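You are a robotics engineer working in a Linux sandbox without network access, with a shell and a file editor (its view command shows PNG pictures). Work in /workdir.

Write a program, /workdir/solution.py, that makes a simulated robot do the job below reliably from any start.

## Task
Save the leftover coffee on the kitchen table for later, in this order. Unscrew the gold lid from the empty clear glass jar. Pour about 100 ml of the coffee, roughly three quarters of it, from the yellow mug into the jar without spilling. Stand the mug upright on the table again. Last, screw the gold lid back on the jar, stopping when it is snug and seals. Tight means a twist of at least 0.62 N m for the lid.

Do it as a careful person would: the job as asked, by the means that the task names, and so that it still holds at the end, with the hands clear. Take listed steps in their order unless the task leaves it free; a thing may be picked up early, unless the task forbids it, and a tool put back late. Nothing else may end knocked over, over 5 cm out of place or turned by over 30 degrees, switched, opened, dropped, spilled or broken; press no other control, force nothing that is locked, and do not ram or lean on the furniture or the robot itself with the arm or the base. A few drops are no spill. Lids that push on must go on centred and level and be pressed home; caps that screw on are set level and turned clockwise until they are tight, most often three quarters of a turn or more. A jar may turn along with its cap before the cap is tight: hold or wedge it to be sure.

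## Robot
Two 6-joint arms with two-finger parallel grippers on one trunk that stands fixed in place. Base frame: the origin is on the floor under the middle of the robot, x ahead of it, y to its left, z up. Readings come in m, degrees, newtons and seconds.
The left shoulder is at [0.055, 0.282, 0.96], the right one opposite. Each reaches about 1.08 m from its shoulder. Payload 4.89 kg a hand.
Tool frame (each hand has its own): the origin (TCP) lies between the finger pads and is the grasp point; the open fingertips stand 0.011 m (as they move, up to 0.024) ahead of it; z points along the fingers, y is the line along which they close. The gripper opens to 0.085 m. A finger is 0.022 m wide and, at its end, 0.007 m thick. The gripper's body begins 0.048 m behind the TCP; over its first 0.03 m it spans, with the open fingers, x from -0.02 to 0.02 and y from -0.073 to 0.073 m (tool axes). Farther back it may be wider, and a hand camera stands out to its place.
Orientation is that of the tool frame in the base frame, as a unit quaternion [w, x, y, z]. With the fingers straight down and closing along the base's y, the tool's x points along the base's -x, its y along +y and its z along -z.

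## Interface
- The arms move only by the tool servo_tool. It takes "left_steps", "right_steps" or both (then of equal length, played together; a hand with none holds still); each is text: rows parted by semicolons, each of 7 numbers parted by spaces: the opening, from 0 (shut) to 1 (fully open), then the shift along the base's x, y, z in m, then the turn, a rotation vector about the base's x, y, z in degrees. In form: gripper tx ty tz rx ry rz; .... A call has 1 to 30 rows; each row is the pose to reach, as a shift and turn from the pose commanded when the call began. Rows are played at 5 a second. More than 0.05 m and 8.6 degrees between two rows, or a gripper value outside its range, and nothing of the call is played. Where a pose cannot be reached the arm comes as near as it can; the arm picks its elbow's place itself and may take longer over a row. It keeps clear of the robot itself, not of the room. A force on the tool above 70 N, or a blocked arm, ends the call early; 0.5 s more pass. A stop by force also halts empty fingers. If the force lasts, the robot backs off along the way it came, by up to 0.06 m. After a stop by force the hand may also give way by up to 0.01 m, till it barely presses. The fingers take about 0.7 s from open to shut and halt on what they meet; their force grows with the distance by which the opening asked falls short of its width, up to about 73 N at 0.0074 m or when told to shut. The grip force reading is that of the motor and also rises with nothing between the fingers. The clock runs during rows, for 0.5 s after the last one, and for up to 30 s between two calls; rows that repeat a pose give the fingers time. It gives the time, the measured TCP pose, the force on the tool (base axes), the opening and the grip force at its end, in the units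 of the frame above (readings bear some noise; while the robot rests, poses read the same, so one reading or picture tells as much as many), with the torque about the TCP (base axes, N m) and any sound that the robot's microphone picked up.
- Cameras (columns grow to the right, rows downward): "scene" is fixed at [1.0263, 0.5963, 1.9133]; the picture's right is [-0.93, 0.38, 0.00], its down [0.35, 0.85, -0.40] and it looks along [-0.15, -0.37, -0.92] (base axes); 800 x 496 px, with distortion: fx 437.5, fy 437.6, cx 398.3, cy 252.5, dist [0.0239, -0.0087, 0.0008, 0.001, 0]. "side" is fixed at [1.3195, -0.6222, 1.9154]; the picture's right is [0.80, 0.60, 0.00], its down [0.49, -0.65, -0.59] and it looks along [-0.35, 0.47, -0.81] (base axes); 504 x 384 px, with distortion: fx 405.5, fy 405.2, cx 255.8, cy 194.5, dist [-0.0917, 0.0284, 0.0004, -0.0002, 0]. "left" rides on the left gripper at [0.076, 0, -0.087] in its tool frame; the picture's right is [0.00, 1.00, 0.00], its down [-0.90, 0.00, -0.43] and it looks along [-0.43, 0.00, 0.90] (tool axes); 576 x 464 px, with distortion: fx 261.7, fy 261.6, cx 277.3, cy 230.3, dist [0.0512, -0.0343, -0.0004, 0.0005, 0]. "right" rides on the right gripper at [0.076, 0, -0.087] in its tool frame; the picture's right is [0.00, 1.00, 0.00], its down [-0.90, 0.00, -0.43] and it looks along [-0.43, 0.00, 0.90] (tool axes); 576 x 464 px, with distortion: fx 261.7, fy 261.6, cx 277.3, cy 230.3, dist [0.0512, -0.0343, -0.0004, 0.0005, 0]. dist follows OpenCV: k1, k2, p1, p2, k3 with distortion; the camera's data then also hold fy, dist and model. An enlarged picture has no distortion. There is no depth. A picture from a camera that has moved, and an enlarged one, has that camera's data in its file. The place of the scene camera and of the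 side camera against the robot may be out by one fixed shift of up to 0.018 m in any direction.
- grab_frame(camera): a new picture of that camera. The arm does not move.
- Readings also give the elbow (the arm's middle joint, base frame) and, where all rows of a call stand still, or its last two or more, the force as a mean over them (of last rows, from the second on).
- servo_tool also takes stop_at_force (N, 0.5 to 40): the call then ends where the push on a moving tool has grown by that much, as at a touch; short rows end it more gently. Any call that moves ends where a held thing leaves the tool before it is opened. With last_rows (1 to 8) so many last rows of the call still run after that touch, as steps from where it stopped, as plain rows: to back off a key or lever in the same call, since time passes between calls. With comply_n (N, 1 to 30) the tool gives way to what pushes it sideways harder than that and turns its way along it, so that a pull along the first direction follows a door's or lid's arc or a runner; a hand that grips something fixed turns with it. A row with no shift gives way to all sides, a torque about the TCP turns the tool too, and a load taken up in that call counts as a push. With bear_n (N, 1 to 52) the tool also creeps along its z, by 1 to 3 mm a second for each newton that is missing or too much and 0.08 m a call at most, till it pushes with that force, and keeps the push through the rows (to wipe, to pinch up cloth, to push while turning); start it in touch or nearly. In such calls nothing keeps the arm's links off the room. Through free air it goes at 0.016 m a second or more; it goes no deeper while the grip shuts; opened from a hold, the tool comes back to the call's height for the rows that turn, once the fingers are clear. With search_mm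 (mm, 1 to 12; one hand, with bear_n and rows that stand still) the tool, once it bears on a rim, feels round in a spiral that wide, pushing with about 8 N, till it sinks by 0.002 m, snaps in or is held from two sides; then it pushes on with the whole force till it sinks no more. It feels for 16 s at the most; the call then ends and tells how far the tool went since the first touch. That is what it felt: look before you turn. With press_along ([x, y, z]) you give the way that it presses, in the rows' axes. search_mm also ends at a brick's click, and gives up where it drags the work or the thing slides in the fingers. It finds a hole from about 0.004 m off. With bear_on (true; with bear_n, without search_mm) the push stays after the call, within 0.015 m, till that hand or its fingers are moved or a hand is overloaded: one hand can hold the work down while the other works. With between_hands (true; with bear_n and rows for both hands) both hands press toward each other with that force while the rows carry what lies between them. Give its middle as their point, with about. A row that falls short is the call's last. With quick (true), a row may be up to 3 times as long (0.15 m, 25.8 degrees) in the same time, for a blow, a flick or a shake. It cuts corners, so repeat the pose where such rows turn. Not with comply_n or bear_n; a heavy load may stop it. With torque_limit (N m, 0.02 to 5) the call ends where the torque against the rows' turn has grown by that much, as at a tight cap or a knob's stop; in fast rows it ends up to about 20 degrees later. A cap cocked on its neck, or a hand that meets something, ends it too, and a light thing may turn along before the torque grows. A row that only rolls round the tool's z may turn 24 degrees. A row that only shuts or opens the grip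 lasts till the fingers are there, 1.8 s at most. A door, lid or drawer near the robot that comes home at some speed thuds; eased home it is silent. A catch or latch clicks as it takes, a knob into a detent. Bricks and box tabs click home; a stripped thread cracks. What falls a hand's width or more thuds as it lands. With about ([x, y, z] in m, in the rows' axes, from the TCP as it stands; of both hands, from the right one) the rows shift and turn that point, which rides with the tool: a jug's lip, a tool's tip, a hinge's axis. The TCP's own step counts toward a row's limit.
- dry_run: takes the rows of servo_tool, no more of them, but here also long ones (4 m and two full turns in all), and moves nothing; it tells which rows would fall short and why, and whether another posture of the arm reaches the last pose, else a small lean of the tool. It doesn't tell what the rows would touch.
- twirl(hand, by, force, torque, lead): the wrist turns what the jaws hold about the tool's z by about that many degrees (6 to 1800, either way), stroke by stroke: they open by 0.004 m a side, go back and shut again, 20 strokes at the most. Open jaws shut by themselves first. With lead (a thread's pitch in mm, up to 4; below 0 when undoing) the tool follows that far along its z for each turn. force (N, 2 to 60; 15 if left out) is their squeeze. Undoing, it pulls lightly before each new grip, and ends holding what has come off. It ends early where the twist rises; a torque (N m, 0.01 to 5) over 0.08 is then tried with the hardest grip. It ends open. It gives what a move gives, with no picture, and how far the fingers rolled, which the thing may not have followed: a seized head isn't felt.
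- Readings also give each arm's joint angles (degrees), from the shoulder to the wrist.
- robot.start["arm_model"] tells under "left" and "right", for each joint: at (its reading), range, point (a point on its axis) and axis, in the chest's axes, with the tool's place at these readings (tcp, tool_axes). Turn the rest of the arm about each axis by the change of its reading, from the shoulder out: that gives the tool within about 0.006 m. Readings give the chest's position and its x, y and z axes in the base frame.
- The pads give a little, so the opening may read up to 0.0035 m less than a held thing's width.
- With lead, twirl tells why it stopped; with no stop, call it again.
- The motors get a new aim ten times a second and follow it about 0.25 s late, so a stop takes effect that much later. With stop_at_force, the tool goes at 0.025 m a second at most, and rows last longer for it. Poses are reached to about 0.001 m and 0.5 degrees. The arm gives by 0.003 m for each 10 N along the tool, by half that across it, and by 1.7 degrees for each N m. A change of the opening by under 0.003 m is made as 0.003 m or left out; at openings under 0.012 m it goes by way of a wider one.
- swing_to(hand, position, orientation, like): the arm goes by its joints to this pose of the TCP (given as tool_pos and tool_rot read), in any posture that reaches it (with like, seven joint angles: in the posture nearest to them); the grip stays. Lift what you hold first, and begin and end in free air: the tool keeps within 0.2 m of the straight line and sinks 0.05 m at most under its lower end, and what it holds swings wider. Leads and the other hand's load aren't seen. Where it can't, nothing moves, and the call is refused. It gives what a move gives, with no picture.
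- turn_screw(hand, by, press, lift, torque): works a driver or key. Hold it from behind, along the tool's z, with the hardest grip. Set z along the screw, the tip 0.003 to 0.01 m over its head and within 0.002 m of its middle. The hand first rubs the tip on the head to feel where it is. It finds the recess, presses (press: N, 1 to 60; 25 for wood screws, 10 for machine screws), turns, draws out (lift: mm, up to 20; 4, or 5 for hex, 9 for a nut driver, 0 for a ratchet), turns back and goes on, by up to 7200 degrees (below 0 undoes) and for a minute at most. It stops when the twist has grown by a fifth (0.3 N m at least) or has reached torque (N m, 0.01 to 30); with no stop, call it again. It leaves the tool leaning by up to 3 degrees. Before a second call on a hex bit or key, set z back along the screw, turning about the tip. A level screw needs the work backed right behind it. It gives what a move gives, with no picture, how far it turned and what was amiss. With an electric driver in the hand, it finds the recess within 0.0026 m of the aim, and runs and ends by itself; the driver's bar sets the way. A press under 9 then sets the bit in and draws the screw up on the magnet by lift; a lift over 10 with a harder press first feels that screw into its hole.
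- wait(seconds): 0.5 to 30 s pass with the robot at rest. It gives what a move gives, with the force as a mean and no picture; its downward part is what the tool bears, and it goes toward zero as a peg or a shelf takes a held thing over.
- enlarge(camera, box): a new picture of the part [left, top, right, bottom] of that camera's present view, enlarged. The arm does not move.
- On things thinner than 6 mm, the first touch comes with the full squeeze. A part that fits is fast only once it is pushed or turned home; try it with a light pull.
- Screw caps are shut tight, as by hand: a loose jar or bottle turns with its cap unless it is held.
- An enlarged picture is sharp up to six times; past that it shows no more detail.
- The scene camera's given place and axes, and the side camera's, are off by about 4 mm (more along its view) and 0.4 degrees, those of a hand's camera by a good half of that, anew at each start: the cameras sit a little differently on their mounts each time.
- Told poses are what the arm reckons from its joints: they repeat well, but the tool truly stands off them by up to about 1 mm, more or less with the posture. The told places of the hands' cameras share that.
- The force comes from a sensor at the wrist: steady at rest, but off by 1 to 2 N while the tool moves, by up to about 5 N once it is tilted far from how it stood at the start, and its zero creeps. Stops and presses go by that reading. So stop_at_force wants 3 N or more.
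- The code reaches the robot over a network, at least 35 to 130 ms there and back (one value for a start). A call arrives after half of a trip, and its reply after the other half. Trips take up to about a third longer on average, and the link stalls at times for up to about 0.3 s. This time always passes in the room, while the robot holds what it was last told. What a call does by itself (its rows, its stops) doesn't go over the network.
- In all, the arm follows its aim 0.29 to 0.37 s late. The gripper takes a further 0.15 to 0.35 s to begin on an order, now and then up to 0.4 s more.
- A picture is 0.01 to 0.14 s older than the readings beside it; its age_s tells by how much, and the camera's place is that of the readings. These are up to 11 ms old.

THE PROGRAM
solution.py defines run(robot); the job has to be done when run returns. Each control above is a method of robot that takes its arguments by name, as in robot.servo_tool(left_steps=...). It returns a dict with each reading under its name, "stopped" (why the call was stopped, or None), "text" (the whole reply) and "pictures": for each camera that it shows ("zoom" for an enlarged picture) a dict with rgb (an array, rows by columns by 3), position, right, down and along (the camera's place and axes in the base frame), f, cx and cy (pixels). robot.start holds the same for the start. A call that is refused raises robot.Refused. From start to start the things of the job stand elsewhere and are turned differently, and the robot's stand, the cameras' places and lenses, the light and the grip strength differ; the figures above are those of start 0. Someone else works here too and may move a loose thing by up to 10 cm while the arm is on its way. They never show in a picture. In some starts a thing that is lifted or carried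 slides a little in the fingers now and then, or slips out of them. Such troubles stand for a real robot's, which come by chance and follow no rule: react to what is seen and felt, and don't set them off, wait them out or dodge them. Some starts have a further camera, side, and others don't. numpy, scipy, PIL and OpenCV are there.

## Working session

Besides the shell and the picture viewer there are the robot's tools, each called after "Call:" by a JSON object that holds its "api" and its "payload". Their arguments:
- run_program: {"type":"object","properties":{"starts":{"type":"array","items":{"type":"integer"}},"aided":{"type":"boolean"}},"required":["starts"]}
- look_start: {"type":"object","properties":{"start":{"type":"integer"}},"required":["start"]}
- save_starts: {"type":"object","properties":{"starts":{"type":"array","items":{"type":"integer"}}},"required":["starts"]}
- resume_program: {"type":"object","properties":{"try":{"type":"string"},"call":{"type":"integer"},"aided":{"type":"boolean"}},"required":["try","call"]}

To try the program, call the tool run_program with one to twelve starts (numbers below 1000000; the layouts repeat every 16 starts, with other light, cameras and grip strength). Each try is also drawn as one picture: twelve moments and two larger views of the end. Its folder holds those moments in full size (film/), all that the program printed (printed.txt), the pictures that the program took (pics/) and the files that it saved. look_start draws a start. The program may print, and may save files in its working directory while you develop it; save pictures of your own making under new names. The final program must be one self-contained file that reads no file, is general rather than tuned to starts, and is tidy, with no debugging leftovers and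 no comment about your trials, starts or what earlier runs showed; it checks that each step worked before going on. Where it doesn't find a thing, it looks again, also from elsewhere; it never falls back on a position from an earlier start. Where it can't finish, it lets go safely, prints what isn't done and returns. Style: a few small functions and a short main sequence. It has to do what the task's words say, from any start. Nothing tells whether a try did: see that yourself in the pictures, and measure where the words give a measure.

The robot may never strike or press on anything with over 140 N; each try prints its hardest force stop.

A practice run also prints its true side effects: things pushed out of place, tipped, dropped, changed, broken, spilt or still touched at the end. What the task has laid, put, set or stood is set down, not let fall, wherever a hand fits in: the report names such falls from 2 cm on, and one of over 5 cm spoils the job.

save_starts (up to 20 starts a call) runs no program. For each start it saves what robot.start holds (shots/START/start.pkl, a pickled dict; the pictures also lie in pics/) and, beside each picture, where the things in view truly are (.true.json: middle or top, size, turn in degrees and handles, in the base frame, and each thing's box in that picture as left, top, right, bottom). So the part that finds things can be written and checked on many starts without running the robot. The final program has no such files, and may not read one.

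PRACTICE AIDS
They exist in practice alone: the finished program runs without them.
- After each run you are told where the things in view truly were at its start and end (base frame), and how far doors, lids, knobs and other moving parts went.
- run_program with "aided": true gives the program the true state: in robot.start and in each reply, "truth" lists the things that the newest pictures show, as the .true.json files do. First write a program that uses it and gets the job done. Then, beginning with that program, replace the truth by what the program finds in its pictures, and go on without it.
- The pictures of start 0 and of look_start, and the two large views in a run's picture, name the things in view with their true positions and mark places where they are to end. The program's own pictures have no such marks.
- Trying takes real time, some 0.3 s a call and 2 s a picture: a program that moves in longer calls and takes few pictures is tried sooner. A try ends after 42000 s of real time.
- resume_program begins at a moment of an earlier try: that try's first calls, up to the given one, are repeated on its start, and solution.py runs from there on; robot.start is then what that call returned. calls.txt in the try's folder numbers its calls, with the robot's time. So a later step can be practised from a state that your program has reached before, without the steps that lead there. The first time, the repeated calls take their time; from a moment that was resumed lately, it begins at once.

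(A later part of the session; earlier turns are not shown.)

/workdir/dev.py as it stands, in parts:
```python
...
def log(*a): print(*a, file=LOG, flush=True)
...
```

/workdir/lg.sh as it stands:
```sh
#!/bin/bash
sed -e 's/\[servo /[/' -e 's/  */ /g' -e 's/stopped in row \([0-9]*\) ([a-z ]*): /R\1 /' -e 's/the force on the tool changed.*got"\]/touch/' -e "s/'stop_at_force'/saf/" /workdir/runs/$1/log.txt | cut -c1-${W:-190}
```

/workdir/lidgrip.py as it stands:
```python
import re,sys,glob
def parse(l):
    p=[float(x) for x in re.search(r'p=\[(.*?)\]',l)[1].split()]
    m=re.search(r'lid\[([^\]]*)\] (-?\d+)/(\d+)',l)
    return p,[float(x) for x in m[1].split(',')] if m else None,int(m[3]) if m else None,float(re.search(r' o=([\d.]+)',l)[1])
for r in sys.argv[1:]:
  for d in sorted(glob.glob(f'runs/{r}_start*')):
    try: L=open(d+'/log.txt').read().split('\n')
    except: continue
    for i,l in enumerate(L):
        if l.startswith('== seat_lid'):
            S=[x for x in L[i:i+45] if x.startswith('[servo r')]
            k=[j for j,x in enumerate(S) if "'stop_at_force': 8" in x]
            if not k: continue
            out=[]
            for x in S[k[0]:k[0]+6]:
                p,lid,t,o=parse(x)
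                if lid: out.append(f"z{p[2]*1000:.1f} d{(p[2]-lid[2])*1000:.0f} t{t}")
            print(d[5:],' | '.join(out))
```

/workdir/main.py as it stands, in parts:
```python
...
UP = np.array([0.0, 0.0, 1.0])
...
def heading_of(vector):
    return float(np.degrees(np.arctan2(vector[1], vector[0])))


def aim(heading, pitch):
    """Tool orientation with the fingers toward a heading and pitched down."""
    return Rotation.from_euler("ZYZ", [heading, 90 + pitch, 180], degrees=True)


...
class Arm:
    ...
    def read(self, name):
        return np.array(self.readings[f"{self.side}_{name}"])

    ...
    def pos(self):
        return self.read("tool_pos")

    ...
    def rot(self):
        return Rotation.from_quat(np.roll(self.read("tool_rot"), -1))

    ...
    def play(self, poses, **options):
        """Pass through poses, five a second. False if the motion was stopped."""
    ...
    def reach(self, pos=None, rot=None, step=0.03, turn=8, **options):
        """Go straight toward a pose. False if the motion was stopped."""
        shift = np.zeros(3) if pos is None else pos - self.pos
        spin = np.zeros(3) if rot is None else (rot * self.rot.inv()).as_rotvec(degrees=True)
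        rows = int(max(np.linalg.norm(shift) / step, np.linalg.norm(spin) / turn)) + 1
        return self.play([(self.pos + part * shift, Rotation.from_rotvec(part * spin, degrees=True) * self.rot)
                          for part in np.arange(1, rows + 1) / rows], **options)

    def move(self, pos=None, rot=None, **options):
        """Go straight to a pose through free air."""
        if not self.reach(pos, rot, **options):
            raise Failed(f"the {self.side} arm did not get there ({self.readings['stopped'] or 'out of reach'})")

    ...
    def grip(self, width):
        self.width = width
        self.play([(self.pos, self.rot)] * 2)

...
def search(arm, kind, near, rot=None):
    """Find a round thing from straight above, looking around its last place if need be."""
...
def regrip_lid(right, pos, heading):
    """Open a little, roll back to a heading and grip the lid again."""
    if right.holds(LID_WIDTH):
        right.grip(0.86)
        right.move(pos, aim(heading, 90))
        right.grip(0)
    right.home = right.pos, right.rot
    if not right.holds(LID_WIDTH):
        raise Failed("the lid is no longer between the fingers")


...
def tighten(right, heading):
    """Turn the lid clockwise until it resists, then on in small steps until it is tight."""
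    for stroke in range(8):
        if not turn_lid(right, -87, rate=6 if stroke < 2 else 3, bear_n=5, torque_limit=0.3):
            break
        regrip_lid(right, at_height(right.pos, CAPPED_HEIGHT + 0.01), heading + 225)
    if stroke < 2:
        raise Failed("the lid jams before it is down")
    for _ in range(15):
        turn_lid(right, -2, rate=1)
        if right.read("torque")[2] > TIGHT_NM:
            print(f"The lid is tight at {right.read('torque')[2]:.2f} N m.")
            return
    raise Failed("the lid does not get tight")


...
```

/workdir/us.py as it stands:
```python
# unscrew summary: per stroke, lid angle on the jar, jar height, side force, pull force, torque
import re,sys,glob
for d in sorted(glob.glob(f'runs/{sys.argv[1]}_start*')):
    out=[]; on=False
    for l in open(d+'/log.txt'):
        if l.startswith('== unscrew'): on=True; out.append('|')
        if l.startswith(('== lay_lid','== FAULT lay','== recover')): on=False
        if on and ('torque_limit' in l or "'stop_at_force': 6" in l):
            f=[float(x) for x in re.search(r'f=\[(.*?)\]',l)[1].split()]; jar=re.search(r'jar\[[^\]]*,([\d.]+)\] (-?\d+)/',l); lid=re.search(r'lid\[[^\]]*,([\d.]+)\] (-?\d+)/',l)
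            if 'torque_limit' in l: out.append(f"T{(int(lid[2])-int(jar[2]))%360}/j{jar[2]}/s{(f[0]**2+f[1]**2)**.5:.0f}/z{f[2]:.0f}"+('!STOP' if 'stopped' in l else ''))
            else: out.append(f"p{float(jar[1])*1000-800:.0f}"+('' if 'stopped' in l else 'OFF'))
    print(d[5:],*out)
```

View /workdir/spots.png

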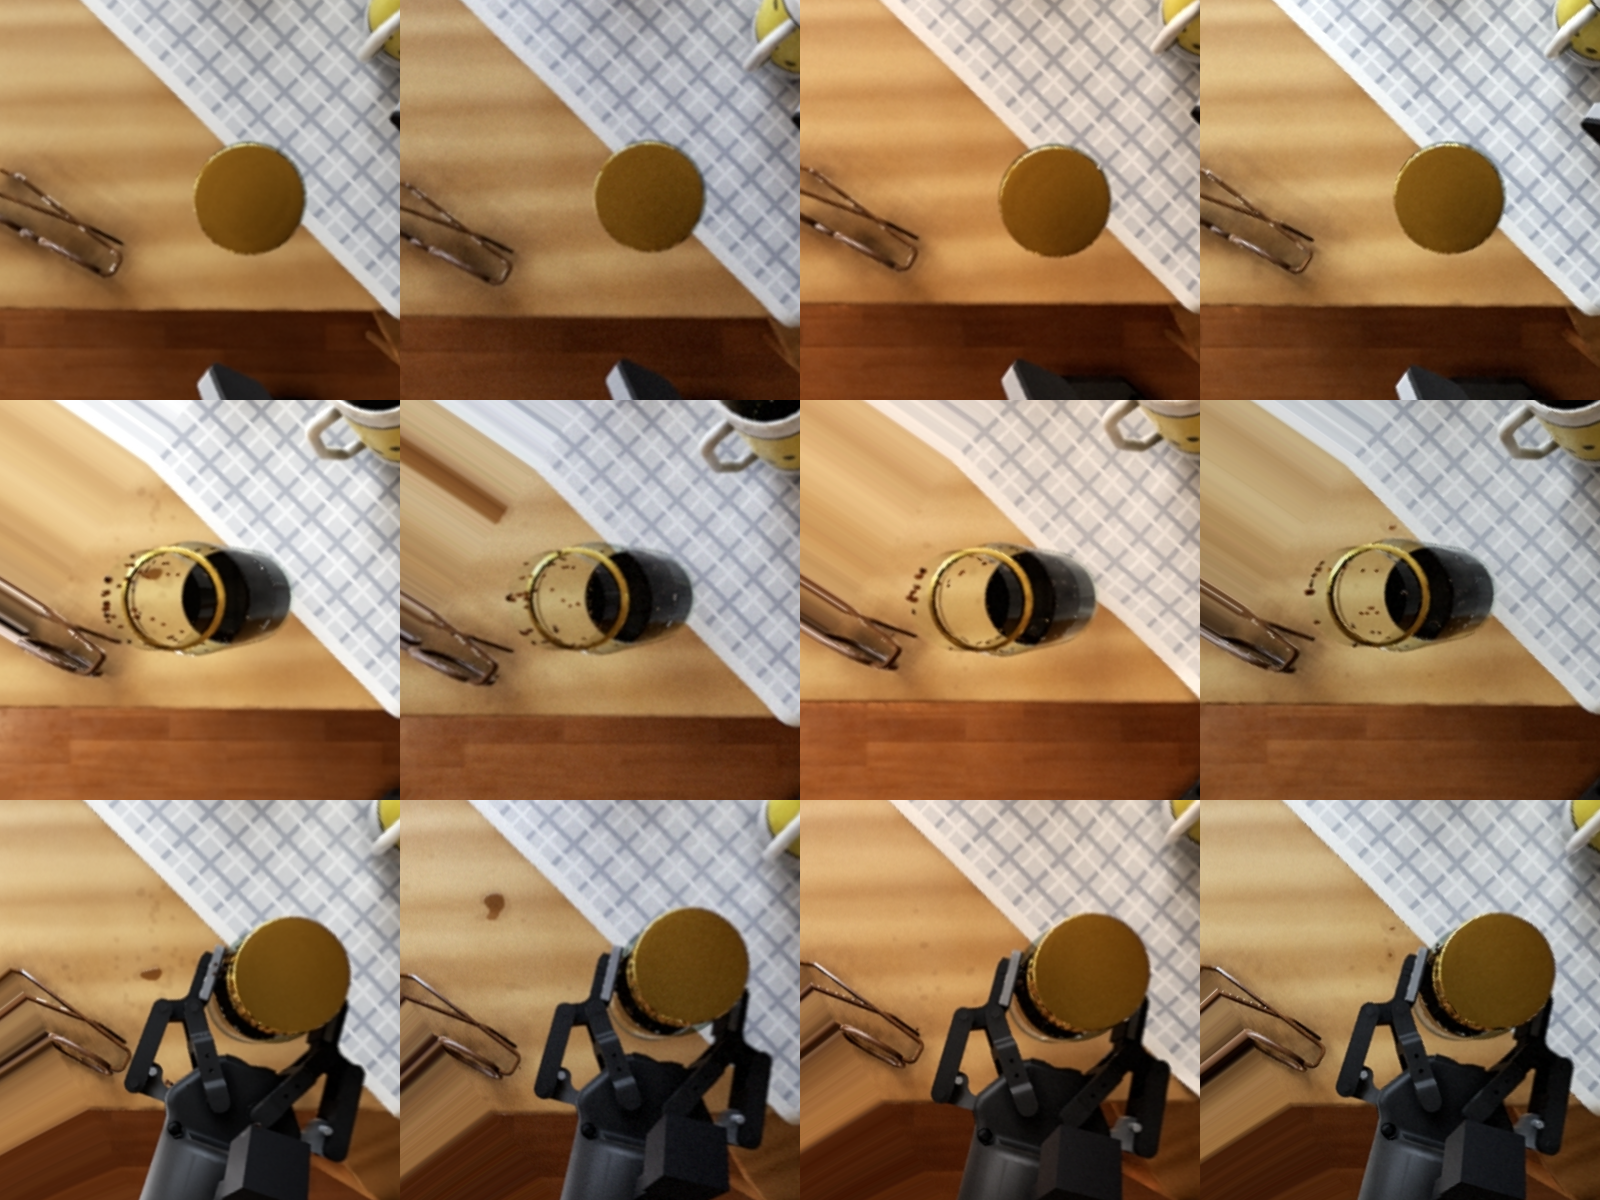

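```bash
cd /workdir && cat exp.py; ls runs/040_start320187/pics | tr '\n' ' '; python3 -c "
from PIL import Image
d='runs/040_start320187/'
import glob
ims=[Image.open(d+'pics/'+n) for n in ('126_right.png','130_right.png','170_right.png','182_right.png')]
w,h=ims[0].size
o=Image.new('RGB',(2*w,2*h))
for i,m in enumerate(ims): o.paste(m,((i%2)*w,(i//2)*h))
o.save('t187.png')"
```

```text
def run(robot):
    readings = dict(robot.start)
    left, right = Arm(robot, "left", readings), Arm(robot, "right", readings)
    left.width = right.width = 0
    log("L", left.pos, "R", right.pos, right.read("opening"), right.read("ft_force"))
    log([(t["name"], t["centre"], t["yaw"], t["tilt"]) for t in robot.start.get("truth", []) if t["name"] in ("lid", "empty jar")])
    pos, h = right.pos, heading_of(right.rot.apply([1, 0, 0]))
    pull = lambda: right.reach(right.pos + 0.012 * UP, step=0.002, stop_at_force=6)
    def turn(rise):
        for _ in range(6):
            turn_lid(right, 15, rise=rise / 6)
            if right.read("torque")[2] < -0.6: log("JAM"); return
    exec(EXP)
000_left.json 000_left.png 000_right.json 000_right.png 000_scene.json 000_scene.png 000_side.json 000_side.png 004_right.json 004_right.png 006_right.json 006_right.png 008_right.json 008_right.png 011_right.json 011_right.png 013_right.json 013_right.png 018_right.json 018_right.png 020_right.json 020_right.png 022_right.json 022_right.png 025_right.json 025_right.png 030_right.json 030_right.png 032_right.json 032_right.png 085_right.json 085_right.png 093_left.json 093_left.png 095_left.json 095_left.png 100_left.json 100_left.png 103_left.json 103_left.png 105_left.json 105_left.png 107_left.json 107_left.png 111_left.json 111_left.png 113_left.json 113_left.png 115_left.json 115_left.png 125_right.json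 125_right.png 126_left.json 126_left.png 134_left.json 134_left.png 142_right.json 142_right.png 144_right.json 144_right.png 146_right.json 146_right.png 148_right.json 148_right.png 150_right.json 150_right.png 155_right.json 155_right.png 157_right.json 157_right.png 159_right.json 159_right.png 206_right.json 206_right.png 209_right.json 209_right.png 211_right.json 211_right.png 213_right.json 213_right.png 217_right.json 217_right.png 219_right.json 219_right.png 246_right.json 246_right.png 248_right.json 248_right.png 250_right.json 250_right.png 252_right.json 252_right.png 256_right.json 256_right.png 258_right.json 258_right.png 260_right.json 260_right.png 286_right.json 286_right.png Traceback (most recent call last):
  File "<string>", line 5, in <module>
    ims=[Image.open(d+'pics/'+n) for n in ('126_right.png','130_right.png','170_right.png','182_right.png')]
         ~~~~~~~~~~^^^^^^^^^^^^^
    fp = builtins.open(filename, "rb")
FileNotFoundError: [Errno 2] No such file or directory: 'runs/040_start320187/pics/126_right.png'
```

View /workdir/t187.png

```text
The path /workdir/t187.png does not exist. Please provide a valid path.
```

```bash
cd /workdir && cat main.py dev.py exp.py > solution.py && cat >> solution.py <<'EOF'
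EXP = """
heading = heading_of(left.rot.apply(UP))
log("heading", heading, "right z", right.pos)
for feeling in ({}, {"search_mm": 8}):
    right.reach(bear_n=6, **feeling)
try: tighten(right, heading)
except Failed as e: log("FAILED", e)
"""
EOF
python3 -c "import ast;ast.parse(open('solution.py').read())"
```

```text
(no output)
```

Call:
{"api": "resume_program", "payload": {"try": "040_start320187", "call": 135, "aided": true}}

```text
start 320187: the program ran to its end; ended at 313 s after 18 calls; force stops 0; side effects: empty jar is still touched; empty jar/cap is still touched; picture: runs/041_start320187/film.png
truly, at the start (base frame, m): empty jar middle [0.715, 0.11, 0.8], turned 179.0 degrees; mug middle [0.82, -0.008, 0.8], turned 130.0 degrees; kitchen table top [0.945, -0.075, 0.75], turned -180.0 degrees; lid middle [0.714, 0.111, 0.845], turned 179.0 degrees; folded glasses middle [0.675, 0.26, 0.771], turned -118.0 degrees; sweetener box middle [0.715, -0.22, 0.778], turned 165.0 degrees
truly, at the end (base frame, m): empty jar middle [0.714, 0.115, 0.8], turned -179.0 degrees; mug middle [0.821, -0.008, 0.8], turned 129.0 degrees; kitchen table top [0.945, -0.075, 0.75], turned -180.0 degrees; lid middle [0.714, 0.116, 0.845], turned -81.0 degrees; folded glasses middle [0.675, 0.26, 0.771], turned -118.0 degrees; milk carton middle [0.97, 0.15, 0.809], turned -155.0 degrees; teaspoon middle [1.035, 0.06, 0.756], turned -130.0 degrees; sweetener box middle [0.715, -0.22, 0.778], turned 165.0 degrees; biscuit middle [0.808, -0.239, 0.778], turned 157.0 degrees; biscuit middle [0.824, -0.246, 0.778], turned 157.0 degrees; tablecloth middle [1.011, -0.11, 0.739], its own corners [[1.02, 0.41, 0.751], [0.592, -0.11, 0.654],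 [1.02, -0.63, 0.751], [1.297, -0.111, 0.504]], 89% lying open; biscuit middle [0.84, -0.252, 0.778], turned 157.0 degrees; biscuit middle [0.857, -0.259, 0.778], turned 157.0 degrees; biscuit middle [0.873, -0.265, 0.778], turned 157.0 degrees; biscuit middle [0.889, -0.272, 0.778], turned 157.0 degrees; biscuit middle [0.905, -0.279, 0.778], turned 157.0 degrees
truly, parts that move: jug lid turns from 0 (shut) to 75 (open) degrees: -0 at the start, -0 to -0 on the way, -0 at the end
The lid is tight at 0.87 N m.
```

```bash
cd /workdir && cp main.py solution.py && md5sum solution.py runs/040_start320187/solution.py && W=330 bash lg.sh 041_start320187
```

```text
d37d37f685d83d30f814658071f7374a  solution.py
d37d37f685d83d30f814658071f7374a  runs/040_start320187/solution.py
L [0.7112 0.1136 0.8098] R [0.7148 0.1139 0.8711] 0.0628 [-0.2 0.4 -0.5]
[('empty jar', [0.716, 0.113, 0.8], -177.0, 2), ('lid', [0.714, 0.113, 0.856], 179.0, 0)]
heading -12.022292403990601 right z [0.7148 0.1139 0.8711]
[r t=256.4] p=[0.7149 0.1138 0.8681] f=[-0.1 0.1 0.3] mz=0.02 o=0.0628 {'bear_n': 6} jar[0.716,0.113,0.8] -177/2 lid[0.714,0.113,0.853] 179/0 mug[0.821,-0.008,0.8] 129/0
[r t=274.2] p=[0.7153 0.1145 0.863 ] f=[ 0.9 -3.5 6.4] mz=0.03 o=0.0628 {'bear_n': 6, 'search_mm': 8} ['the right tool went since the first touch: [-0.0001, 0.0009, 0.0]'] jar[0.715,0.114,0.8] -177/1 lid[0.715,0.114,0.848] 179/1 mug[0.821,-0.008,0.8] 129/0
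== tighten
[r t=278.0] p=[0.7154 0.1143 0.8618] f=[-0.9 -5.2 5.9] mz=0.08 o=0.0628 {'bear_n': 5, 'torque_limit': 0.3} jar[0.715,0.114,0.8] -177/1 lid[0.715,0.115,0.847] 93/1 mug[0.821,-0.008,0.8] 129/0
[r t=280.5] p=[0.7154 0.1136 0.8621] f=[-0.1 0.3 0.2] mz=0.02 o=0.0732 jar[0.715,0.113,0.8] -177/1 lid[0.715,0.113,0.847] 93/1 mug[0.821,-0.008,0.8] 129/0
[r t=283.5] p=[0.7153 0.1167 0.8606] f=[-0.2 0.3 0.2] mz=0.0 o=0.0732 jar[0.715,0.113,0.8] -177/1 lid[0.715,0.113,0.847] 93/1 mug[0.821,-0.008,0.8] 129/0
[r t=285.7] p=[0.7161 0.1155 0.8612] f=[ 2.1 -3.3 1.6] mz=0.02 o=0.0628 jar[0.715,0.114,0.8] -177/1 lid[0.715,0.115,0.847] 93/1 mug[0.821,-0.008,0.8] 129/0
[r t=289.5] p=[0.7156 0.1143 0.8602] f=[ 1.8 -6.5 6.1] mz=0.09 o=0.0628 {'bear_n': 5, 'torque_limit': 0.3} jar[0.715,0.115,0.8] -177/1 lid[0.715,0.116,0.846] 6/1 mug[0.821,-0.008,0.8] 129/0
[r t=292.0] p=[0.7159 0.1128 0.8605] f=[0.2 0.6 0.2] mz=0.02 o=0.0732 jar[0.715,0.113,0.8] -177/1 lid[0.715,0.113,0.846] 6/1 mug[0.821,-0.008,0.8] 129/0
[r t=295.0] p=[0.7148 0.1184 0.8604] f=[-0.2 0.1 0. ] mz=0.02 o=0.0732 jar[0.715,0.113,0.8] -177/1 lid[0.715,0.113,0.846] 6/1 mug[0.821,-0.008,0.8] 129/0
[r t=297.6] p=[0.7164 0.1165 0.8621] f=[ 2.6 -4.9 3.9] mz=0.01 o=0.0615 jar[0.714,0.114,0.8] -177/1 lid[0.714,0.115,0.846] 6/1 mug[0.821,-0.008,0.8] 129/0
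[r t=303.8] p=[0.7157 0.1147 0.8613] f=[-0.1 0.2 1.2] mz=-0.45 o=0.0615 {'bear_n': 5, 'torque_limit': 0.3} ['R28 the torque grew by the amount asked; the commanded pose is now the measured one'] jar[0.714,0.115,0.8] -177/1 lid[0.714,0.116,0.845] -70/1 mug[0.821,-0.008,0.8] 129/0
[r t=305.2] p=[0.7159 0.1146 0.8613] f=[0.1 0. 0. ] mz=0.06 o=0.0615 jar[0.715,0.115,0.8] -177/1 lid[0.714,0.116,0.845] -70/1 mug[0.821,-0.008,0.8] 129/0
[r t=306.4] p=[0.7159 0.1145 0.8613] f=[-0.2 0. 0.4] mz=0.46 o=0.0615 jar[0.715,0.115,0.8] -178/1 lid[0.714,0.116,0.845] -72/1 mug[0.821,-0.008,0.8] 129/0
[r t=307.8] p=[0.7158 0.1144 0.8613] f=[-0.2 -0.4 0.4] mz=0.56 o=0.0615 jar[0.715,0.115,0.8] -178/1 lid[0.714,0.116,0.845] -73/1 mug[0.821,-0.008,0.8] 129/0
[r t=308.9] p=[0.7157 0.1143 0.8613] f=[-0.1 -0.5 0.3] mz=0.64 o=0.0615 jar[0.715,0.115,0.8] -178/1 lid[0.714,0.116,0.845] -75/1 mug[0.821,-0.008,0.8] 129/0
[r t=310.2] p=[0.7159 0.1145 0.8613] f=[-1.1 -1.2 0.5] mz=0.71 o=0.0615 jar[0.715,0.115,0.8] -179/1 lid[0.715,0.116,0.845] -77/1 mug[0.821,-0.008,0.8] 129/0
[r t=311.6] p=[0.716 0.1146 0.8612] f=[-1.7 -1.4 0.4] mz=0.77 o=0.0615 jar[0.715,0.116,0.8] -179/1 lid[0.715,0.116,0.845] -79/1 mug[0.821,-0.008,0.8] 129/0
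[r t=312.8] p=[0.7156 0.1143 0.8612] f=[-0.6 -0.6 -0.8] mz=0.87 o=0.0615 jar[0.714,0.115,0.8] -179/1 lid[0.714,0.116,0.845] -81/1 mug[0.821,-0.008,0.8] 129/0
```

```bash
cd /workdir && cat > drift.py <<'EOF'
import re,sys,glob,numpy as np
P=lambda l,k='p':np.array([float(x) for x in re.search(k+r'=\[(.*?)\]',l)[1].split()])
for r in sys.argv[1:]:
  for d in sorted(glob.glob(f'runs/{r}_start*')):
    try: L=open(d+'/log.txt').read().split('\n')
    except: continue
    out=[]
    for i,l in enumerate(L):
        if 'search_mm' in l: out.append('SPIRAL')
        if "'bear_n': 5" in l and 'grew' not in l and all(x.startswith('[servo r') for x in L[i+1:i+4]):
            a,b,c=P(l),P(L[i+1]),P(L[i+2]); f=P(l,' f')
            out.append(f"f({f[0]:.0f},{f[1]:.0f}) open({(b-a)[0]*1e3:.1f},{(b-a)[1]*1e3:.1f}) back({(c-a)[0]*1e3:.1f},{(c-a)[1]*1e3:.1f})|"); at=a
    if out: print(d[5:],np.round(at[:2],3),*out)
EOF
python3 drift.py 024 025 026 027 038 039 041 | cut -c1-230
```

```text
024_start1001 [0.697 0.101] f(0,1) open(-0.1,0.2) back(-0.1,0.2)| f(-0,1) open(-0.1,0.1) back(0.1,0.2)|
024_start2018 [0.795 0.063] f(4,2) open(-0.2,0.8) back(0.4,-1.6)| f(1,3) open(0.1,0.9) back(-0.4,-1.7)|
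024_start3011 [0.69  0.094] f(3,-3) open(0.0,-0.2) back(-0.4,1.2)| f(1,-4) open(-0.5,-0.5) back(-0.3,0.4)|
024_start31415 [0.69 0.1 ] f(-0,-0) open(-0.3,0.1) back(-0.2,0.3)| f(-3,-1) open(-0.1,-0.2) back(0.4,-0.1)| f(2,-2) open(-0.5,0.2) back(-0.4,0.3)|
024_start40 [0.742 0.054] f(-2,-4) open(-0.2,-0.2) back(0.1,0.9)| f(-3,-1) open(0.0,-0.2) back(0.3,0.8)| f(-2,-1) open(-0.1,0.0) back(0.4,0.7)|
024_start40004 [0.686 0.1  ] f(-1,-1) open(-0.2,0.1) back(-0.4,0.1)| f(-2,0) open(-0.1,-0.3) back(-0.3,-0.1)|
024_start50005 [0.747 0.108] f(1,1) open(0.3,0.3) back(-0.4,-0.9)| f(0,2) open(0.0,0.4) back(-0.2,-1.6)|
024_start600006 [0.78  0.082] f(0,1) open(-0.2,0.4) back(0.4,-0.3)| f(-1,2) open(0.0,0.4) back(0.5,-0.5)| f(1,3) open(-0.1,0.4) back(0.2,-0.4)|
024_start700007 [0.69  0.098] f(1,-2) open(0.1,-0.1) back(-0.4,0.6)| f(1,-1) open(0.0,0.0) back(0.0,0.2)|
024_start812345 [0.698 0.099] f(0,-3) open(0.1,0.0) back(-0.1,1.0)| f(-1,-2) open(-0.1,0.1) back(0.4,0.5)|
024_start98765 [0.69  0.102] f(1,-5) open(-0.2,0.0) back(0.5,0.2)| f(0,-4) open(-0.5,0.1) back(-0.3,0.3)|
025_start4242 [0.795 0.063] f(-2,-1) open(0.2,-0.1) back(0.0,0.2)| f(-0,-2) open(-0.2,-0.1) back(-0.3,0.1)|
025_start51 [0.687 0.089] f(0,-2) open(0.0,-0.2) back(-0.1,0.5)| f(1,-3) open(-0.1,-0.2) back(-0.4,0.3)|
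025_start52 [0.685 0.098] f(-0,-1) open(-0.1,-0.2) back(-0.2,-0.2)| f(0,-1) open(0.2,-0.1) back(-0.2,0.3)|
025_start53 [0.752 0.108] f(0,-4) open(-0.1,-0.2) back(0.0,1.6)| f(-5,-7) open(0.3,0.2) back(0.4,2.1)| f(-4,-5) open(-0.5,-0.7) back(1.3,2.1)|
025_start56 [0.753 0.117] f(1,3) open(0.0,0.2) back(0.1,-0.9)| f(1,2) open(0.0,0.1) back(-0.3,-0.9)| f(2,4) open(0.0,0.2) back(0.1,-1.3)|
025_start600006 [0.777 0.09 ] f(1,-4) open(0.1,-0.5) back(-0.2,2.3)| f(-0,-5) open(0.1,-0.7) back(-0.6,2.0)|
025_start62 [0.746 0.099] f(3,3) open(0.3,0.4) back(-0.9,-2.0)| f(2,4) open(0.4,0.4) back(-0.8,-2.0)|
025_start98765 [0.689 0.097] f(-1,-2) open(0.0,-0.1) back(-0.3,-0.3)| f(-0,-2) open(-0.1,-0.2) back(-1.0,0.1)|
026_start48 [0.768 0.093] f(-0,-0) open(-0.1,-0.1) back(0.0,-0.1)| f(-1,-0) open(-0.2,0.0) back(0.5,-0.1)|
026_start51 [0.687 0.089] f(1,0) open(-0.2,0.4) back(0.1,0.2)| f(-1,-1) open(0.0,-0.1) back(-0.3,-0.3)|
026_start52 [0.688 0.098] SPIRAL f(1,1) open(0.2,0.2) back(-0.5,-0.6)| f(0,2) open(-0.3,0.1) back(0.1,-0.9)|
026_start53 [0.75  0.106] SPIRAL f(-1,0) open(-0.3,-0.4) back(0.4,0.7)| f(-1,-0) open(-0.1,-0.1) back(0.0,0.2)|
026_start54 [0.778 0.082] f(0,-1) open(-0.1,0.2) back(-0.2,0.1)| f(3,-1) open(-0.5,0.1) back(-0.2,-0.1)|
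026_start55 [0.691 0.101] SPIRAL f(-1,-1) open(-0.1,-0.1) back(-0.2,-0.6)| f(0,-3) open(-0.1,0.2) back(-0.2,0.2)|
026_start56 [0.74  0.055] f(1,-0) open(0.2,0.1) back(-1.0,-1.2)| f(1,2) open(-0.9,-1.0) back(0.0,0.2)|
026_start57 [0.694 0.097] f(2,1) open(0.3,0.3) back(-0.8,-1.4)| f(2,4) open(0.3,1.0) back(0.2,-2.5)|
027_start49 [0.763 0.098] f(-1,3) open(0.0,0.2) back(0.4,-1.3)| f(-1,2) open(0.1,0.0) back(-0.4,-0.8)|
027_start50 [0.794 0.058] f(-0,-3) open(-0.1,-0.3) back(-0.2,0.5)| f(-1,-2) open(0.0,-0.1) back(-0.1,1.1)|
027_start53 [0.75  0.108] f(2,-2) open(0.0,-0.1) back(-0.4,0.5)| f(-1,-0) open(0.1,0.0) back(-0.2,0.4)|
027_start54 [0.78  0.081] SPIRAL f(1,1) open(-0.2,0.2) back(-0.2,0.0)| f(0,-1) open(-0.1,0.2) back(-0.3,0.2)|
027_start58 [0.781 0.067] f(-0,3) open(-0.2,0.5) back(0.6,-1.4)| f(-1,4) open(-0.2,0.9) back(0.6,-1.5)|
027_start62 [0.745 0.097] f(2,4) open(0.0,0.4) back(0.0,-1.1)| f(1,3) open(-0.1,0.3) back(-1.0,-1.3)| f(0,4) open(0.1,0.4) back(-1.5,-2.3)|
038_start160051 [0.688 0.093] f(2,1) open(0.3,0.3) back(-0.7,-0.9)| f(4,4) open(0.2,0.5) back(-0.2,-1.1)|
038_start64 [0.764 0.094] SPIRAL f(0,3) open(0.0,0.3) back(0.1,-1.3)| f(1,3) open(0.2,0.4) back(-0.1,-2.2)|
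038_start67 [0.689 0.094] SPIRAL f(0,1) open(-0.2,0.1) back(-0.1,-0.2)| f(1,0) open(-0.4,0.0) back(0.3,-0.5)|
038_start71 [0.69 0.1 ] SPIRAL f(0,0) open(0.0,0.1) back(-0.2,-0.4)| f(0,0) open(-0.2,0.1) back(0.1,0.2)|
038_start76 [0.687 0.1  ] SPIRAL f(2,3) open(0.3,-0.8) back(0.0,0.1)| f(-1,0) open(-0.1,0.1) back(-0.9,-0.1)|
038_start77 [0.688 0.101] f(0,-0) open(-0.1,0.0) back(-0.6,-0.3)| f(0,-0) open(0.0,-0.1) back(-0.4,0.2)|
038_start79 [0.766 0.093] f(-2,1) open(0.1,0.3) back(0.4,-0.2)| f(1,2) open(0.6,-0.4) back(-0.1,0.0)|
039_start160051 [0.689 0.095] f(2,3) open(0.1,0.4) back(-0.9,-0.9)| f(3,3) open(0.0,0.4) back(-1.0,-1.9)| f(1,3) open(0.3,0.8) back(-0.8,-2.1)|
039_start64 [0.766 0.096] SPIRAL f(-0,-1) open(0.0,-0.1) back(-0.2,0.7)| f(-1,-3) open(-0.1,-0.4) back(-0.2,0.6)|
039_start69 [0.746 0.109] f(-1,0) open(0.1,0.1) back(0.1,0.1)| f(-0,-1) open(-0.2,0.1) back(0.3,0.1)|
039_start93 [0.688 0.103] f(-0,-2) open(0.0,0.0) back(-0.1,0.3)| f(-2,-1) open(-0.3,0.1) back(-0.3,0.5)|
039_start94 [0.754 0.101] SPIRAL f(-4,-6) open(-0.3,-0.7) back(1.1,2.5)| f(-2,-12) open(-0.1,-1.2) back(-0.7,6.0)| f(-2,-16) open(0.0,-3.9) back(-1.5,8.8)|
039_start95 [0.769 0.099] f(-1,1) open(0.2,0.4) back(0.4,0.3)| f(3,1) open(0.0,0.1) back(0.5,1.0)| f(3,2) open(0.0,0.1) back(1.1,1.2)|
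041_start320187 [0.716 0.114] SPIRAL f(-1,-5) open(0.0,-0.7) back(-0.1,2.4)| f(2,-6) open(0.3,-1.5) back(-0.8,4.1)|
```

```bash
cd /workdir && python3 - <<'EOF'
s=open('main.py').read()
a='''        right.move(pos, aim(heading, 90))
        right.grip(0)
'''
b='''        right.move(pos, aim(heading, 90))
        right.move(pos)         # a side load on the lid leaves the first move off centre
        right.grip(0)
'''
assert a in s; s=s.replace(a,b)
a='''            right.reach(bear_n=6, **feeling)
'''
b='''            right.play([(right.pos, right.rot)] * 10, bear_n=6, **feeling)
'''
assert a in s; s=s.replace(a,b)
open('main_v7.py','w').write(s)
EOF
cat main_v7.py dev.py exp.py > solution.py && cat >> solution.py <<'EOF'
EXP = """
heading = heading_of(left.rot.apply(UP))
for feeling in ({}, {"search_mm": 8}):
    if right.pos[2] > 0.867: right.play([(right.pos, right.rot)] * 10, bear_n=6, **feeling)
right.move(right.pos + [0, 0.004, 0])
try: tighten(right, heading)
except Failed as e: log("FAILED", e)
"""
EOF
python3 -c "import ast;ast.parse(open('solution.py').read())"
```

```text
(no output)
```

Call:
{"api": "resume_program", "payload": {"try": "040_start320187", "call": 135, "aided": true}}

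```text
start 320187: the program ran to its end; ended at 300 s after 20 calls; force stops 0; side effects: empty jar is still touched; empty jar/cap is still touched; picture: runs/042_start320187/film.png
truly, at the start (base frame, m): empty jar middle [0.715, 0.11, 0.8], turned 179.0 degrees; mug middle [0.82, -0.008, 0.8], turned 130.0 degrees; kitchen table top [0.945, -0.075, 0.75], turned -180.0 degrees; lid middle [0.714, 0.111, 0.845], turned 179.0 degrees; folded glasses middle [0.675, 0.26, 0.771], turned -118.0 degrees; sweetener box middle [0.715, -0.22, 0.778], turned 165.0 degrees
truly, at the end (base frame, m): empty jar middle [0.715, 0.113, 0.8], turned -179.0 degrees; mug middle [0.821, -0.008, 0.8], turned 129.0 degrees; kitchen table top [0.945, -0.075, 0.75], turned -180.0 degrees; lid middle [0.715, 0.114, 0.845], turned -81.0 degrees; folded glasses middle [0.675, 0.26, 0.771], turned -118.0 degrees; milk carton middle [0.97, 0.15, 0.809], turned -155.0 degrees; teaspoon middle [1.035, 0.06, 0.756], turned -130.0 degrees; sweetener box middle [0.715, -0.22, 0.778], turned 165.0 degrees; biscuit middle [0.808, -0.239, 0.778], turned 156.0 degrees; biscuit middle [0.824, -0.246, 0.778], turned 157.0 degrees; tablecloth middle [1.011, -0.11, 0.739], its own corners [[1.02, 0.41, 0.751], [0.592, -0.11, 0.654], [1.02, -0.63, 0.751], [1.297, -0.111, 0.504]], 89% lying open; biscuit middle [0.84, -0.252, 0.778], turned 157.0 degrees; biscuit middle [0.857, -0.259, 0.778], turned 157.0 degrees; biscuit middle [0.873, -0.265, 0.778], turned 157.0 degrees; biscuit middle [0.889, -0.272, 0.778], turned 157.0 degrees; biscuit middle [0.905, -0.279, 0.778], turned 157.0 degrees
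The lid is tight at 0.86 N m.
```

```bash
cd /workdir && cp main.py solution.py; d=$(ls runs | tail -1); echo $d; W=250 bash lg.sh $d | sed 's/mug\[.*//'
```

```text
042_start320187
L [0.7112 0.1136 0.8098] R [0.7148 0.1139 0.8711] 0.0628 [-0.2 0.4 -0.5]
[('empty jar', [0.716, 0.113, 0.8], -177.0, 2), ('lid', [0.714, 0.113, 0.856], 179.0, 0)]
[r t=258.2] p=[0.7152 0.114 0.8631] f=[ 0.9 -1.3 5.5] mz=0.01 o=0.0628 {'bear_n': 6} jar[0.715,0.113,0.8] -177/1 lid[0.715,0.113,0.848] 179/1 
[r t=259.2] p=[0.7155 0.1159 0.8627] f=[ 1.2 -5.8 5.4] mz=0.05 o=0.0628 jar[0.715,0.115,0.8] -177/1 lid[0.715,0.115,0.848] 179/1 
== tighten
[r t=263.0] p=[0.715 0.1152 0.8615] f=[ 1.2 -7.5 4.5] mz=0.09 o=0.0628 {'bear_n': 5, 'torque_limit': 0.3} jar[0.715,0.115,0.8] -177/1 lid[0.715,0.116,0.847] 92/1 
[r t=265.4] p=[0.7152 0.1143 0.8621] f=[-0.1 0.1 0.4] mz=0.02 o=0.0732 jar[0.715,0.113,0.8] -177/1 lid[0.715,0.113,0.847] 92/1 
[r t=268.4] p=[0.7146 0.1188 0.8603] f=[0.2 0. 0.1] mz=0.0 o=0.0732 jar[0.715,0.113,0.8] -177/1 lid[0.715,0.113,0.847] 92/1 
[r t=269.4] p=[0.7149 0.1151 0.8634] f=[-0.4 0.6 0.4] mz=0.01 o=0.0732 jar[0.715,0.113,0.8] -177/1 lid[0.715,0.113,0.847] 92/1 
[r t=271.6] p=[0.7152 0.1141 0.8641] f=[ 1.4 -2.7 2.8] mz=0.01 o=0.0628 jar[0.715,0.113,0.8] -177/1 lid[0.715,0.114,0.847] 92/1 
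[r t=275.4] p=[0.7151 0.114 0.8628] f=[ 1.3 -4.4 4.6] mz=0.09 o=0.0628 {'bear_n': 5, 'torque_limit': 0.3} jar[0.715,0.114,0.8] -177/1 lid[0.715,0.114,0.846] 6/1 
[r t=277.9] p=[0.7153 0.1134 0.8631] f=[-0.3 0. 0.3] mz=0.02 o=0.0732 jar[0.715,0.113,0.8] -177/1 lid[0.715,0.113,0.846] 6/1 
[r t=280.9] p=[0.7139 0.1155 0.861 ] f=[-0.3 -0.1 0.1] mz=0.01 o=0.0732 jar[0.715,0.113,0.8] -177/1 lid[0.715,0.113,0.846] 6/1 
[r t=281.9] p=[0.7151 0.114 0.8629] f=[-0.3 0.6 -0.1] mz=0.01 o=0.0732 jar[0.715,0.113,0.8] -177/1 lid[0.715,0.113,0.846] 6/1 
[r t=284.5] p=[0.7153 0.1138 0.863 ] f=[-0.3 -0.2 2.4] mz=0.0 o=0.0615 jar[0.715,0.113,0.8] -177/1 lid[0.715,0.113,0.846] 6/1 
[r t=290.7] p=[0.7157 0.1132 0.8623] f=[0.1 0.1 0.5] mz=-0.39 o=0.0615 {'bear_n': 5, 'torque_limit': 0.3} ['R28 the torque grew by the amount asked; the commanded pose is now the measured one'] jar[0.715,0.113,0.8] -177/1 lid[0.716,0.114,0.845] -70/1
[r t=292.1] p=[0.7155 0.1132 0.8623] f=[ 0. -0.1 0.1] mz=0.1 o=0.0615 jar[0.715,0.113,0.8] -178/1 lid[0.715,0.114,0.845] -71/1 
[r t=293.3] p=[0.7154 0.1132 0.8623] f=[0. 0. 0.3] mz=0.48 o=0.0615 jar[0.715,0.113,0.8] -178/1 lid[0.715,0.114,0.845] -72/1 
[r t=294.4] p=[0.7154 0.1131 0.8622] f=[ 0.2 -0.2 0.6] mz=0.56 o=0.0615 jar[0.715,0.113,0.8] -178/1 lid[0.715,0.113,0.845] -74/1 
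[r t=295.8] p=[0.7154 0.1131 0.8622] f=[ 0.1 -0.4 0.3] mz=0.64 o=0.0615 jar[0.715,0.113,0.8] -179/1 lid[0.715,0.113,0.845] -76/1 
[r t=297.2] p=[0.7153 0.1131 0.8623] f=[ 0.4 -0.1 0.4] mz=0.72 o=0.0615 jar[0.715,0.113,0.8] -179/1 lid[0.715,0.113,0.845] -78/1 
[r t=298.6] p=[0.7152 0.1131 0.8622] f=[ 0.3 -0.4 0.4] mz=0.8 o=0.0615 jar[0.715,0.113,0.8] -179/1 lid[0.715,0.113,0.845] -79/1 
[r t=299.8] p=[0.7153 0.1132 0.8621] f=[-0.3 -1.1 -0.1] mz=0.86 o=0.0615 jar[0.715,0.113,0.8] -179/1 lid[0.715,0.114,0.845] -81/1 
```

```bash
cd /workdir && sed -i 's/regrip_lid(right, at_height(right.pos, CAPPED_HEIGHT + 0.01), heading + 225)/regrip_lid(right, at_height(right.pos, CAPPED_HEIGHT + 0.008), heading + 225)/' main_v7.py && diff main_v6.py main_v7.py; cp main_v7.py main.py; cat main.py dev.py faults.py > solution.py; echo 'FAULTS = {5: "seat_off(0, 0.005)"}' >> solution.py; python3 -c "import ast;ast.parse(open('solution.py').read())"
```

```text
454a455
>         right.move(pos)         # a side load on the lid leaves the first move off centre
502c503
<             right.reach(bear_n=6, **feeling)
---
>             right.play([(right.pos, right.rot)] * 10, bear_n=6, **feeling)
514c515
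<         regrip_lid(right, at_height(right.pos, CAPPED_HEIGHT + 0.01), heading + 225)
---
>         regrip_lid(right, at_height(right.pos, CAPPED_HEIGHT + 0.008), heading + 225)
```

Call:
{"api": "run_program", "payload": {"starts": [94,320187,160051,69], "aided": true}}

```text
start 94: the program ran to its end; ended at 312 s after 165 calls; force stops 0; side effects: none; picture: runs/043_start94/film.png
truly, at the start (base frame, m): empty jar middle [0.75, 0.096, 0.8], turned -92.0 degrees; mug middle [0.87, -0.008, 0.8], turned 130.0 degrees; kitchen table top [0.995, -0.075, 0.75], turned 180.0 degrees; folded glasses middle [0.725, 0.26, 0.771], turned -118.0 degrees; lid middle [0.749, 0.097, 0.845], turned -92.0 degrees; sweetener box middle [0.765, -0.22, 0.778], turned 165.0 degrees
truly, at the end (base frame, m): empty jar middle [0.75, 0.101, 0.8], turned -88.0 degrees; mug middle [0.87, -0.01, 0.8], turned 130.0 degrees; kitchen table top [0.995, -0.075, 0.75], turned 180.0 degrees; lid middle [0.749, 0.102, 0.845], turned 12.0 degrees; folded glasses middle [0.725, 0.26, 0.771], turned -118.0 degrees; sweetener box middle [0.765, -0.22, 0.778], turned 165.0 degrees; jug lid middle [0.904, -0.446, 0.929], turned to -0.0 degrees (shut 0.0, open 75.0); biscuit middle [0.858, -0.24, 0.778], turned 156.0 degrees; biscuit middle [0.874, -0.246, 0.778], turned 157.0 degrees; biscuit middle [0.89, -0.253, 0.778], turned 157.0 degrees; biscuit middle [0.907, -0.259, 0.778], turned 157.0 degrees
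truly, parts that move: jug lid turns from 0 (shut) to 75 (open) degrees: -0 at the start, -0 to -0 on the way, -0 at the end
The jar holds 101 ml of coffee.
The lid is tight at 0.86 N m.

start 320187: the program ran to its end; ended at 314 s after 164 calls; force stops 0; side effects: none; picture: runs/043_start320187/film.png
truly, at the start (base frame, m): empty jar middle [0.715, 0.11, 0.8], turned 179.0 degrees; mug middle [0.82, -0.008, 0.8], turned 130.0 degrees; kitchen table top [0.945, -0.075, 0.75], turned -180.0 degrees; lid middle [0.714, 0.111, 0.845], turned 179.0 degrees; folded glasses middle [0.675, 0.26, 0.771], turned -118.0 degrees; sweetener box middle [0.715, -0.22, 0.778], turned 165.0 degrees
truly, at the end (base frame, m): empty jar middle [0.715, 0.114, 0.8], turned -177.0 degrees; mug middle [0.82, -0.009, 0.8], turned 130.0 degrees; kitchen table top [0.945, -0.075, 0.75], turned -180.0 degrees; lid middle [0.714, 0.115, 0.845], turned -76.0 degrees; folded glasses middle [0.675, 0.26, 0.771], turned -118.0 degrees; sweetener box middle [0.715, -0.22, 0.778], turned 165.0 degrees; jug lid middle [0.854, -0.446, 0.929], turned to -0.0 degrees (shut 0.0, open 75.0); biscuit middle [0.808, -0.239, 0.778], turned 156.0 degrees; biscuit middle [0.824, -0.246, 0.778], turned 157.0 degrees; biscuit middle [0.84, -0.252, 0.778], turned 157.0 degrees; biscuit middle [0.857, -0.259, 0.778], turned 157.0 degrees; thermal jug middle [0.837, -0.44, 0.84], turned 162.0 degrees; biscuit middle [0.873, -0.265, 0.778], turned 157.0 degrees; biscuit middle [0.889, -0.272, 0.778], turned 157.0 degrees; biscuit middle [0.905, -0.279, 0.778], turned 157.0 degrees
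truly, parts that move: jug lid turns from 0 (shut) to 75 (open) degrees: -0 at the start, -0 to -0 on the way, -0 at the end
The jar holds 97 ml of coffee.
The lid is tight at 0.81 N m.

start 160051: the program ran to its end; ended at 284 s after 156 calls; force stops 0; side effects: none; picture: runs/043_start160051/film.png
truly, at the start (base frame, m): empty jar middle [0.69, 0.09, 0.8], turned -90.0 degrees; mug middle [0.82, -0.008, 0.8], turned 130.0 degrees; kitchen table top [0.945, -0.075, 0.75], turned 180.0 degrees; folded glasses middle [0.675, 0.26, 0.771], turned -118.0 degrees; lid middle [0.688, 0.091, 0.845], turned -90.0 degrees; sweetener box middle [0.715, -0.22, 0.778], turned 165.0 degrees
truly, at the end (base frame, m): empty jar middle [0.689, 0.093, 0.8], turned -90.0 degrees; mug middle [0.82, -0.008, 0.8], turned 130.0 degrees; kitchen table top [0.945, -0.075, 0.75], turned 180.0 degrees; lid middle [0.688, 0.094, 0.845], turned -77.0 degrees; folded glasses middle [0.675, 0.26, 0.771], turned -118.0 degrees; sweetener box middle [0.715, -0.22, 0.778], turned 165.0 degrees; jug lid middle [0.854, -0.446, 0.929], turned to -0.0 degrees (shut 0.0, open 75.0); biscuit middle [0.808, -0.24, 0.778], turned 156.0 degrees; biscuit middle [0.824, -0.246, 0.778], turned 157.0 degrees; biscuit middle [0.84, -0.253, 0.778], turned 157.0 degrees; biscuit middle [0.856, -0.259, 0.778], turned 157.0 degrees; thermal jug middle [0.837, -0.44, 0.84], turned 162.0 degrees; biscuit middle [0.873, -0.266, 0.778], turned 157.0 degrees; biscuit middle [0.889, -0.272, 0.778], turned 157.0 degrees; biscuit middle [0.905, -0.279, 0.778], turned 157.0 degrees
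truly, parts that move: jug lid turns from 0 (shut) to 75 (open) degrees: -0 at the start, -0 to -0 on the way, -0 at the end
The jar holds 98 ml of coffee.
The lid is tight at 0.87 N m.

start 69: the program ran to its end; ended at 303 s after 167 calls; force stops 0; side effects: none; picture: runs/043_start69/film.png
truly, at the start (base frame, m): empty jar middle [0.747, 0.106, 0.8], turned -83.0 degrees; mug middle [0.87, -0.008, 0.8], turned 130.0 degrees; kitchen table top [0.995, -0.075, 0.75], turned 180.0 degrees; lid middle [0.746, 0.107, 0.845], turned -83.0 degrees; folded glasses middle [0.725, 0.26, 0.771], turned -118.0 degrees; sweetener box middle [0.765, -0.22, 0.778], turned 165.0 degrees
truly, at the end (base frame, m): empty jar middle [0.746, 0.108, 0.8], turned -86.0 degrees; mug middle [0.871, -0.009, 0.8], turned 131.0 degrees; kitchen table top [0.995, -0.075, 0.75], turned 180.0 degrees; lid middle [0.745, 0.109, 0.845], turned 20.0 degrees; folded glasses middle [0.725, 0.26, 0.771], turned -118.0 degrees; sweetener box middle [0.765, -0.22, 0.778], turned 165.0 degrees; jug lid middle [0.904, -0.446, 0.929], turned to -0.0 degrees (shut 0.0, open 75.0); biscuit middle [0.858, -0.239, 0.778], turned 156.0 degrees; biscuit middle [0.874, -0.246, 0.778], turned 157.0 degrees; biscuit middle [0.89, -0.252, 0.778], turned 157.0 degrees; biscuit middle [0.906, -0.259, 0.778], turned 157.0 degrees
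truly, parts that move: jug lid turns from 0 (shut) to 75 (open) degrees: -0 at the start, -0 to -0 on the way, -0 at the end
The jar holds 102 ml of coffee.
The lid is tight at 0.85 N m.
```

```bash
cd /workdir && cp main.py solution.py; r=$(ls runs | tail -1 | cut -c1-3); python3 us.py $r | cut -c1-220; python3 drift.py $r; python3 lidgrip.py $r; grep -c MOVED runs/${r}_*/log.txt; grep -h "bear_n': 6" runs/${r}_*/log.txt | sed 's/  */ /g' | cut -c1-130
```

```text
043_start160051 | p0 T90/j-89/s3/z-0 p2 p1 T180/j-89/s4/z-0 p2 p2 T271/j-89/s2/z0 p0OFF
043_start320187 | p1 T89/j-178/s5/z-2 p1 p1 T179/j-178/s3/z-2 p2 p1 T269/j-178/s3/z-1 p0 p0 T359/j-178/s0/z0 p0OFF
043_start69 | p0 T90/j-82/s2/z-0 p2 p1 T179/j-82/s3/z-2 p2 p1 T269/j-82/s2/z-2 p1 p1 T0/j-83/s0/z-0 p0OFF
043_start94 | p1 T89/j-89/s4/z-3 p2 p1 T179/j-89/s3/z-2 p2 p1 T269/j-89/s3/z-1 p1 p1 T359/j-89/s4/z1 p0OFF
043_start160051 [0.689 0.093] f(3,2) open(0.2,0.4) back(-1.1,-1.3)| f(2,-2) open(0.1,-0.1) back(-0.2,0.1)|
043_start320187 [0.716 0.114] f(2,1) open(0.0,0.2) back(-0.4,0.1)| f(-0,0) open(0.0,0.2) back(0.4,-0.9)|
043_start69 [0.747 0.108] SPIRAL f(-1,-1) open(-0.2,0.0) back(0.1,0.1)| f(1,1) open(-0.1,0.0) back(-0.3,0.1)|
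043_start94 [0.751 0.102] f(2,-2) open(0.2,-0.2) back(-0.2,0.4)| f(1,-1) open(0.0,-0.1) back(0.4,0.5)|
043_start160051 z774.0 d15 t0 | z774.4 d15 t0 | z892.7 d16 t0 | z892.7 d16 t1 | z863.4 d15 t0 | z862.5 d16 t0
043_start320187 z773.8 d15 t0 | z773.9 d15 t0 | z892.8 d15 t0 | z893.3 d15 t1 | z863.5 d16 t1 | z862.2 d15 t1
043_start69 z774.3 d15 t0 | z774.1 d16 t1 | z893.0 d16 t1 | z892.9 d16 t0 | z872.4 d15 t1 | z872.1 d16 t1
043_start94 z773.9 d15 t0 | z774.0 d16 t0 | z892.7 d15 t0 | z892.8 d16 t0 | z863.4 d15 t1 | z862.6 d16 t0
runs/043_start160051/log.txt:0
runs/043_start320187/log.txt:0
runs/043_start69/log.txt:0
runs/043_start94/log.txt:0
[servo r t=244.8] p=[0.7474 0.1135 0.8721] f=[-0.5 0. 6.4] mz=0.01 o=0.0628 {'bear_n': 6} jar[0.747,0.107,0.8] -83/1 lid[0.747,0.1
[servo r t=251.9] p=[0.7468 0.1086 0.8636] f=[ 0. -0.8 1.4] mz=0.0 o=0.0628 {'bear_n': 6, 'search_mm': 8} ['the right tool went si
```

```bash
cd /workdir && cp main.py solution.py && cmp solution.py main_v7.py && md5sum solution.py && awk 'length>120' solution.py | wc -l && ls runs | grep -c start480
```

```text
c23142207e9efde0ae034c2559b91332  solution.py
0
0
```

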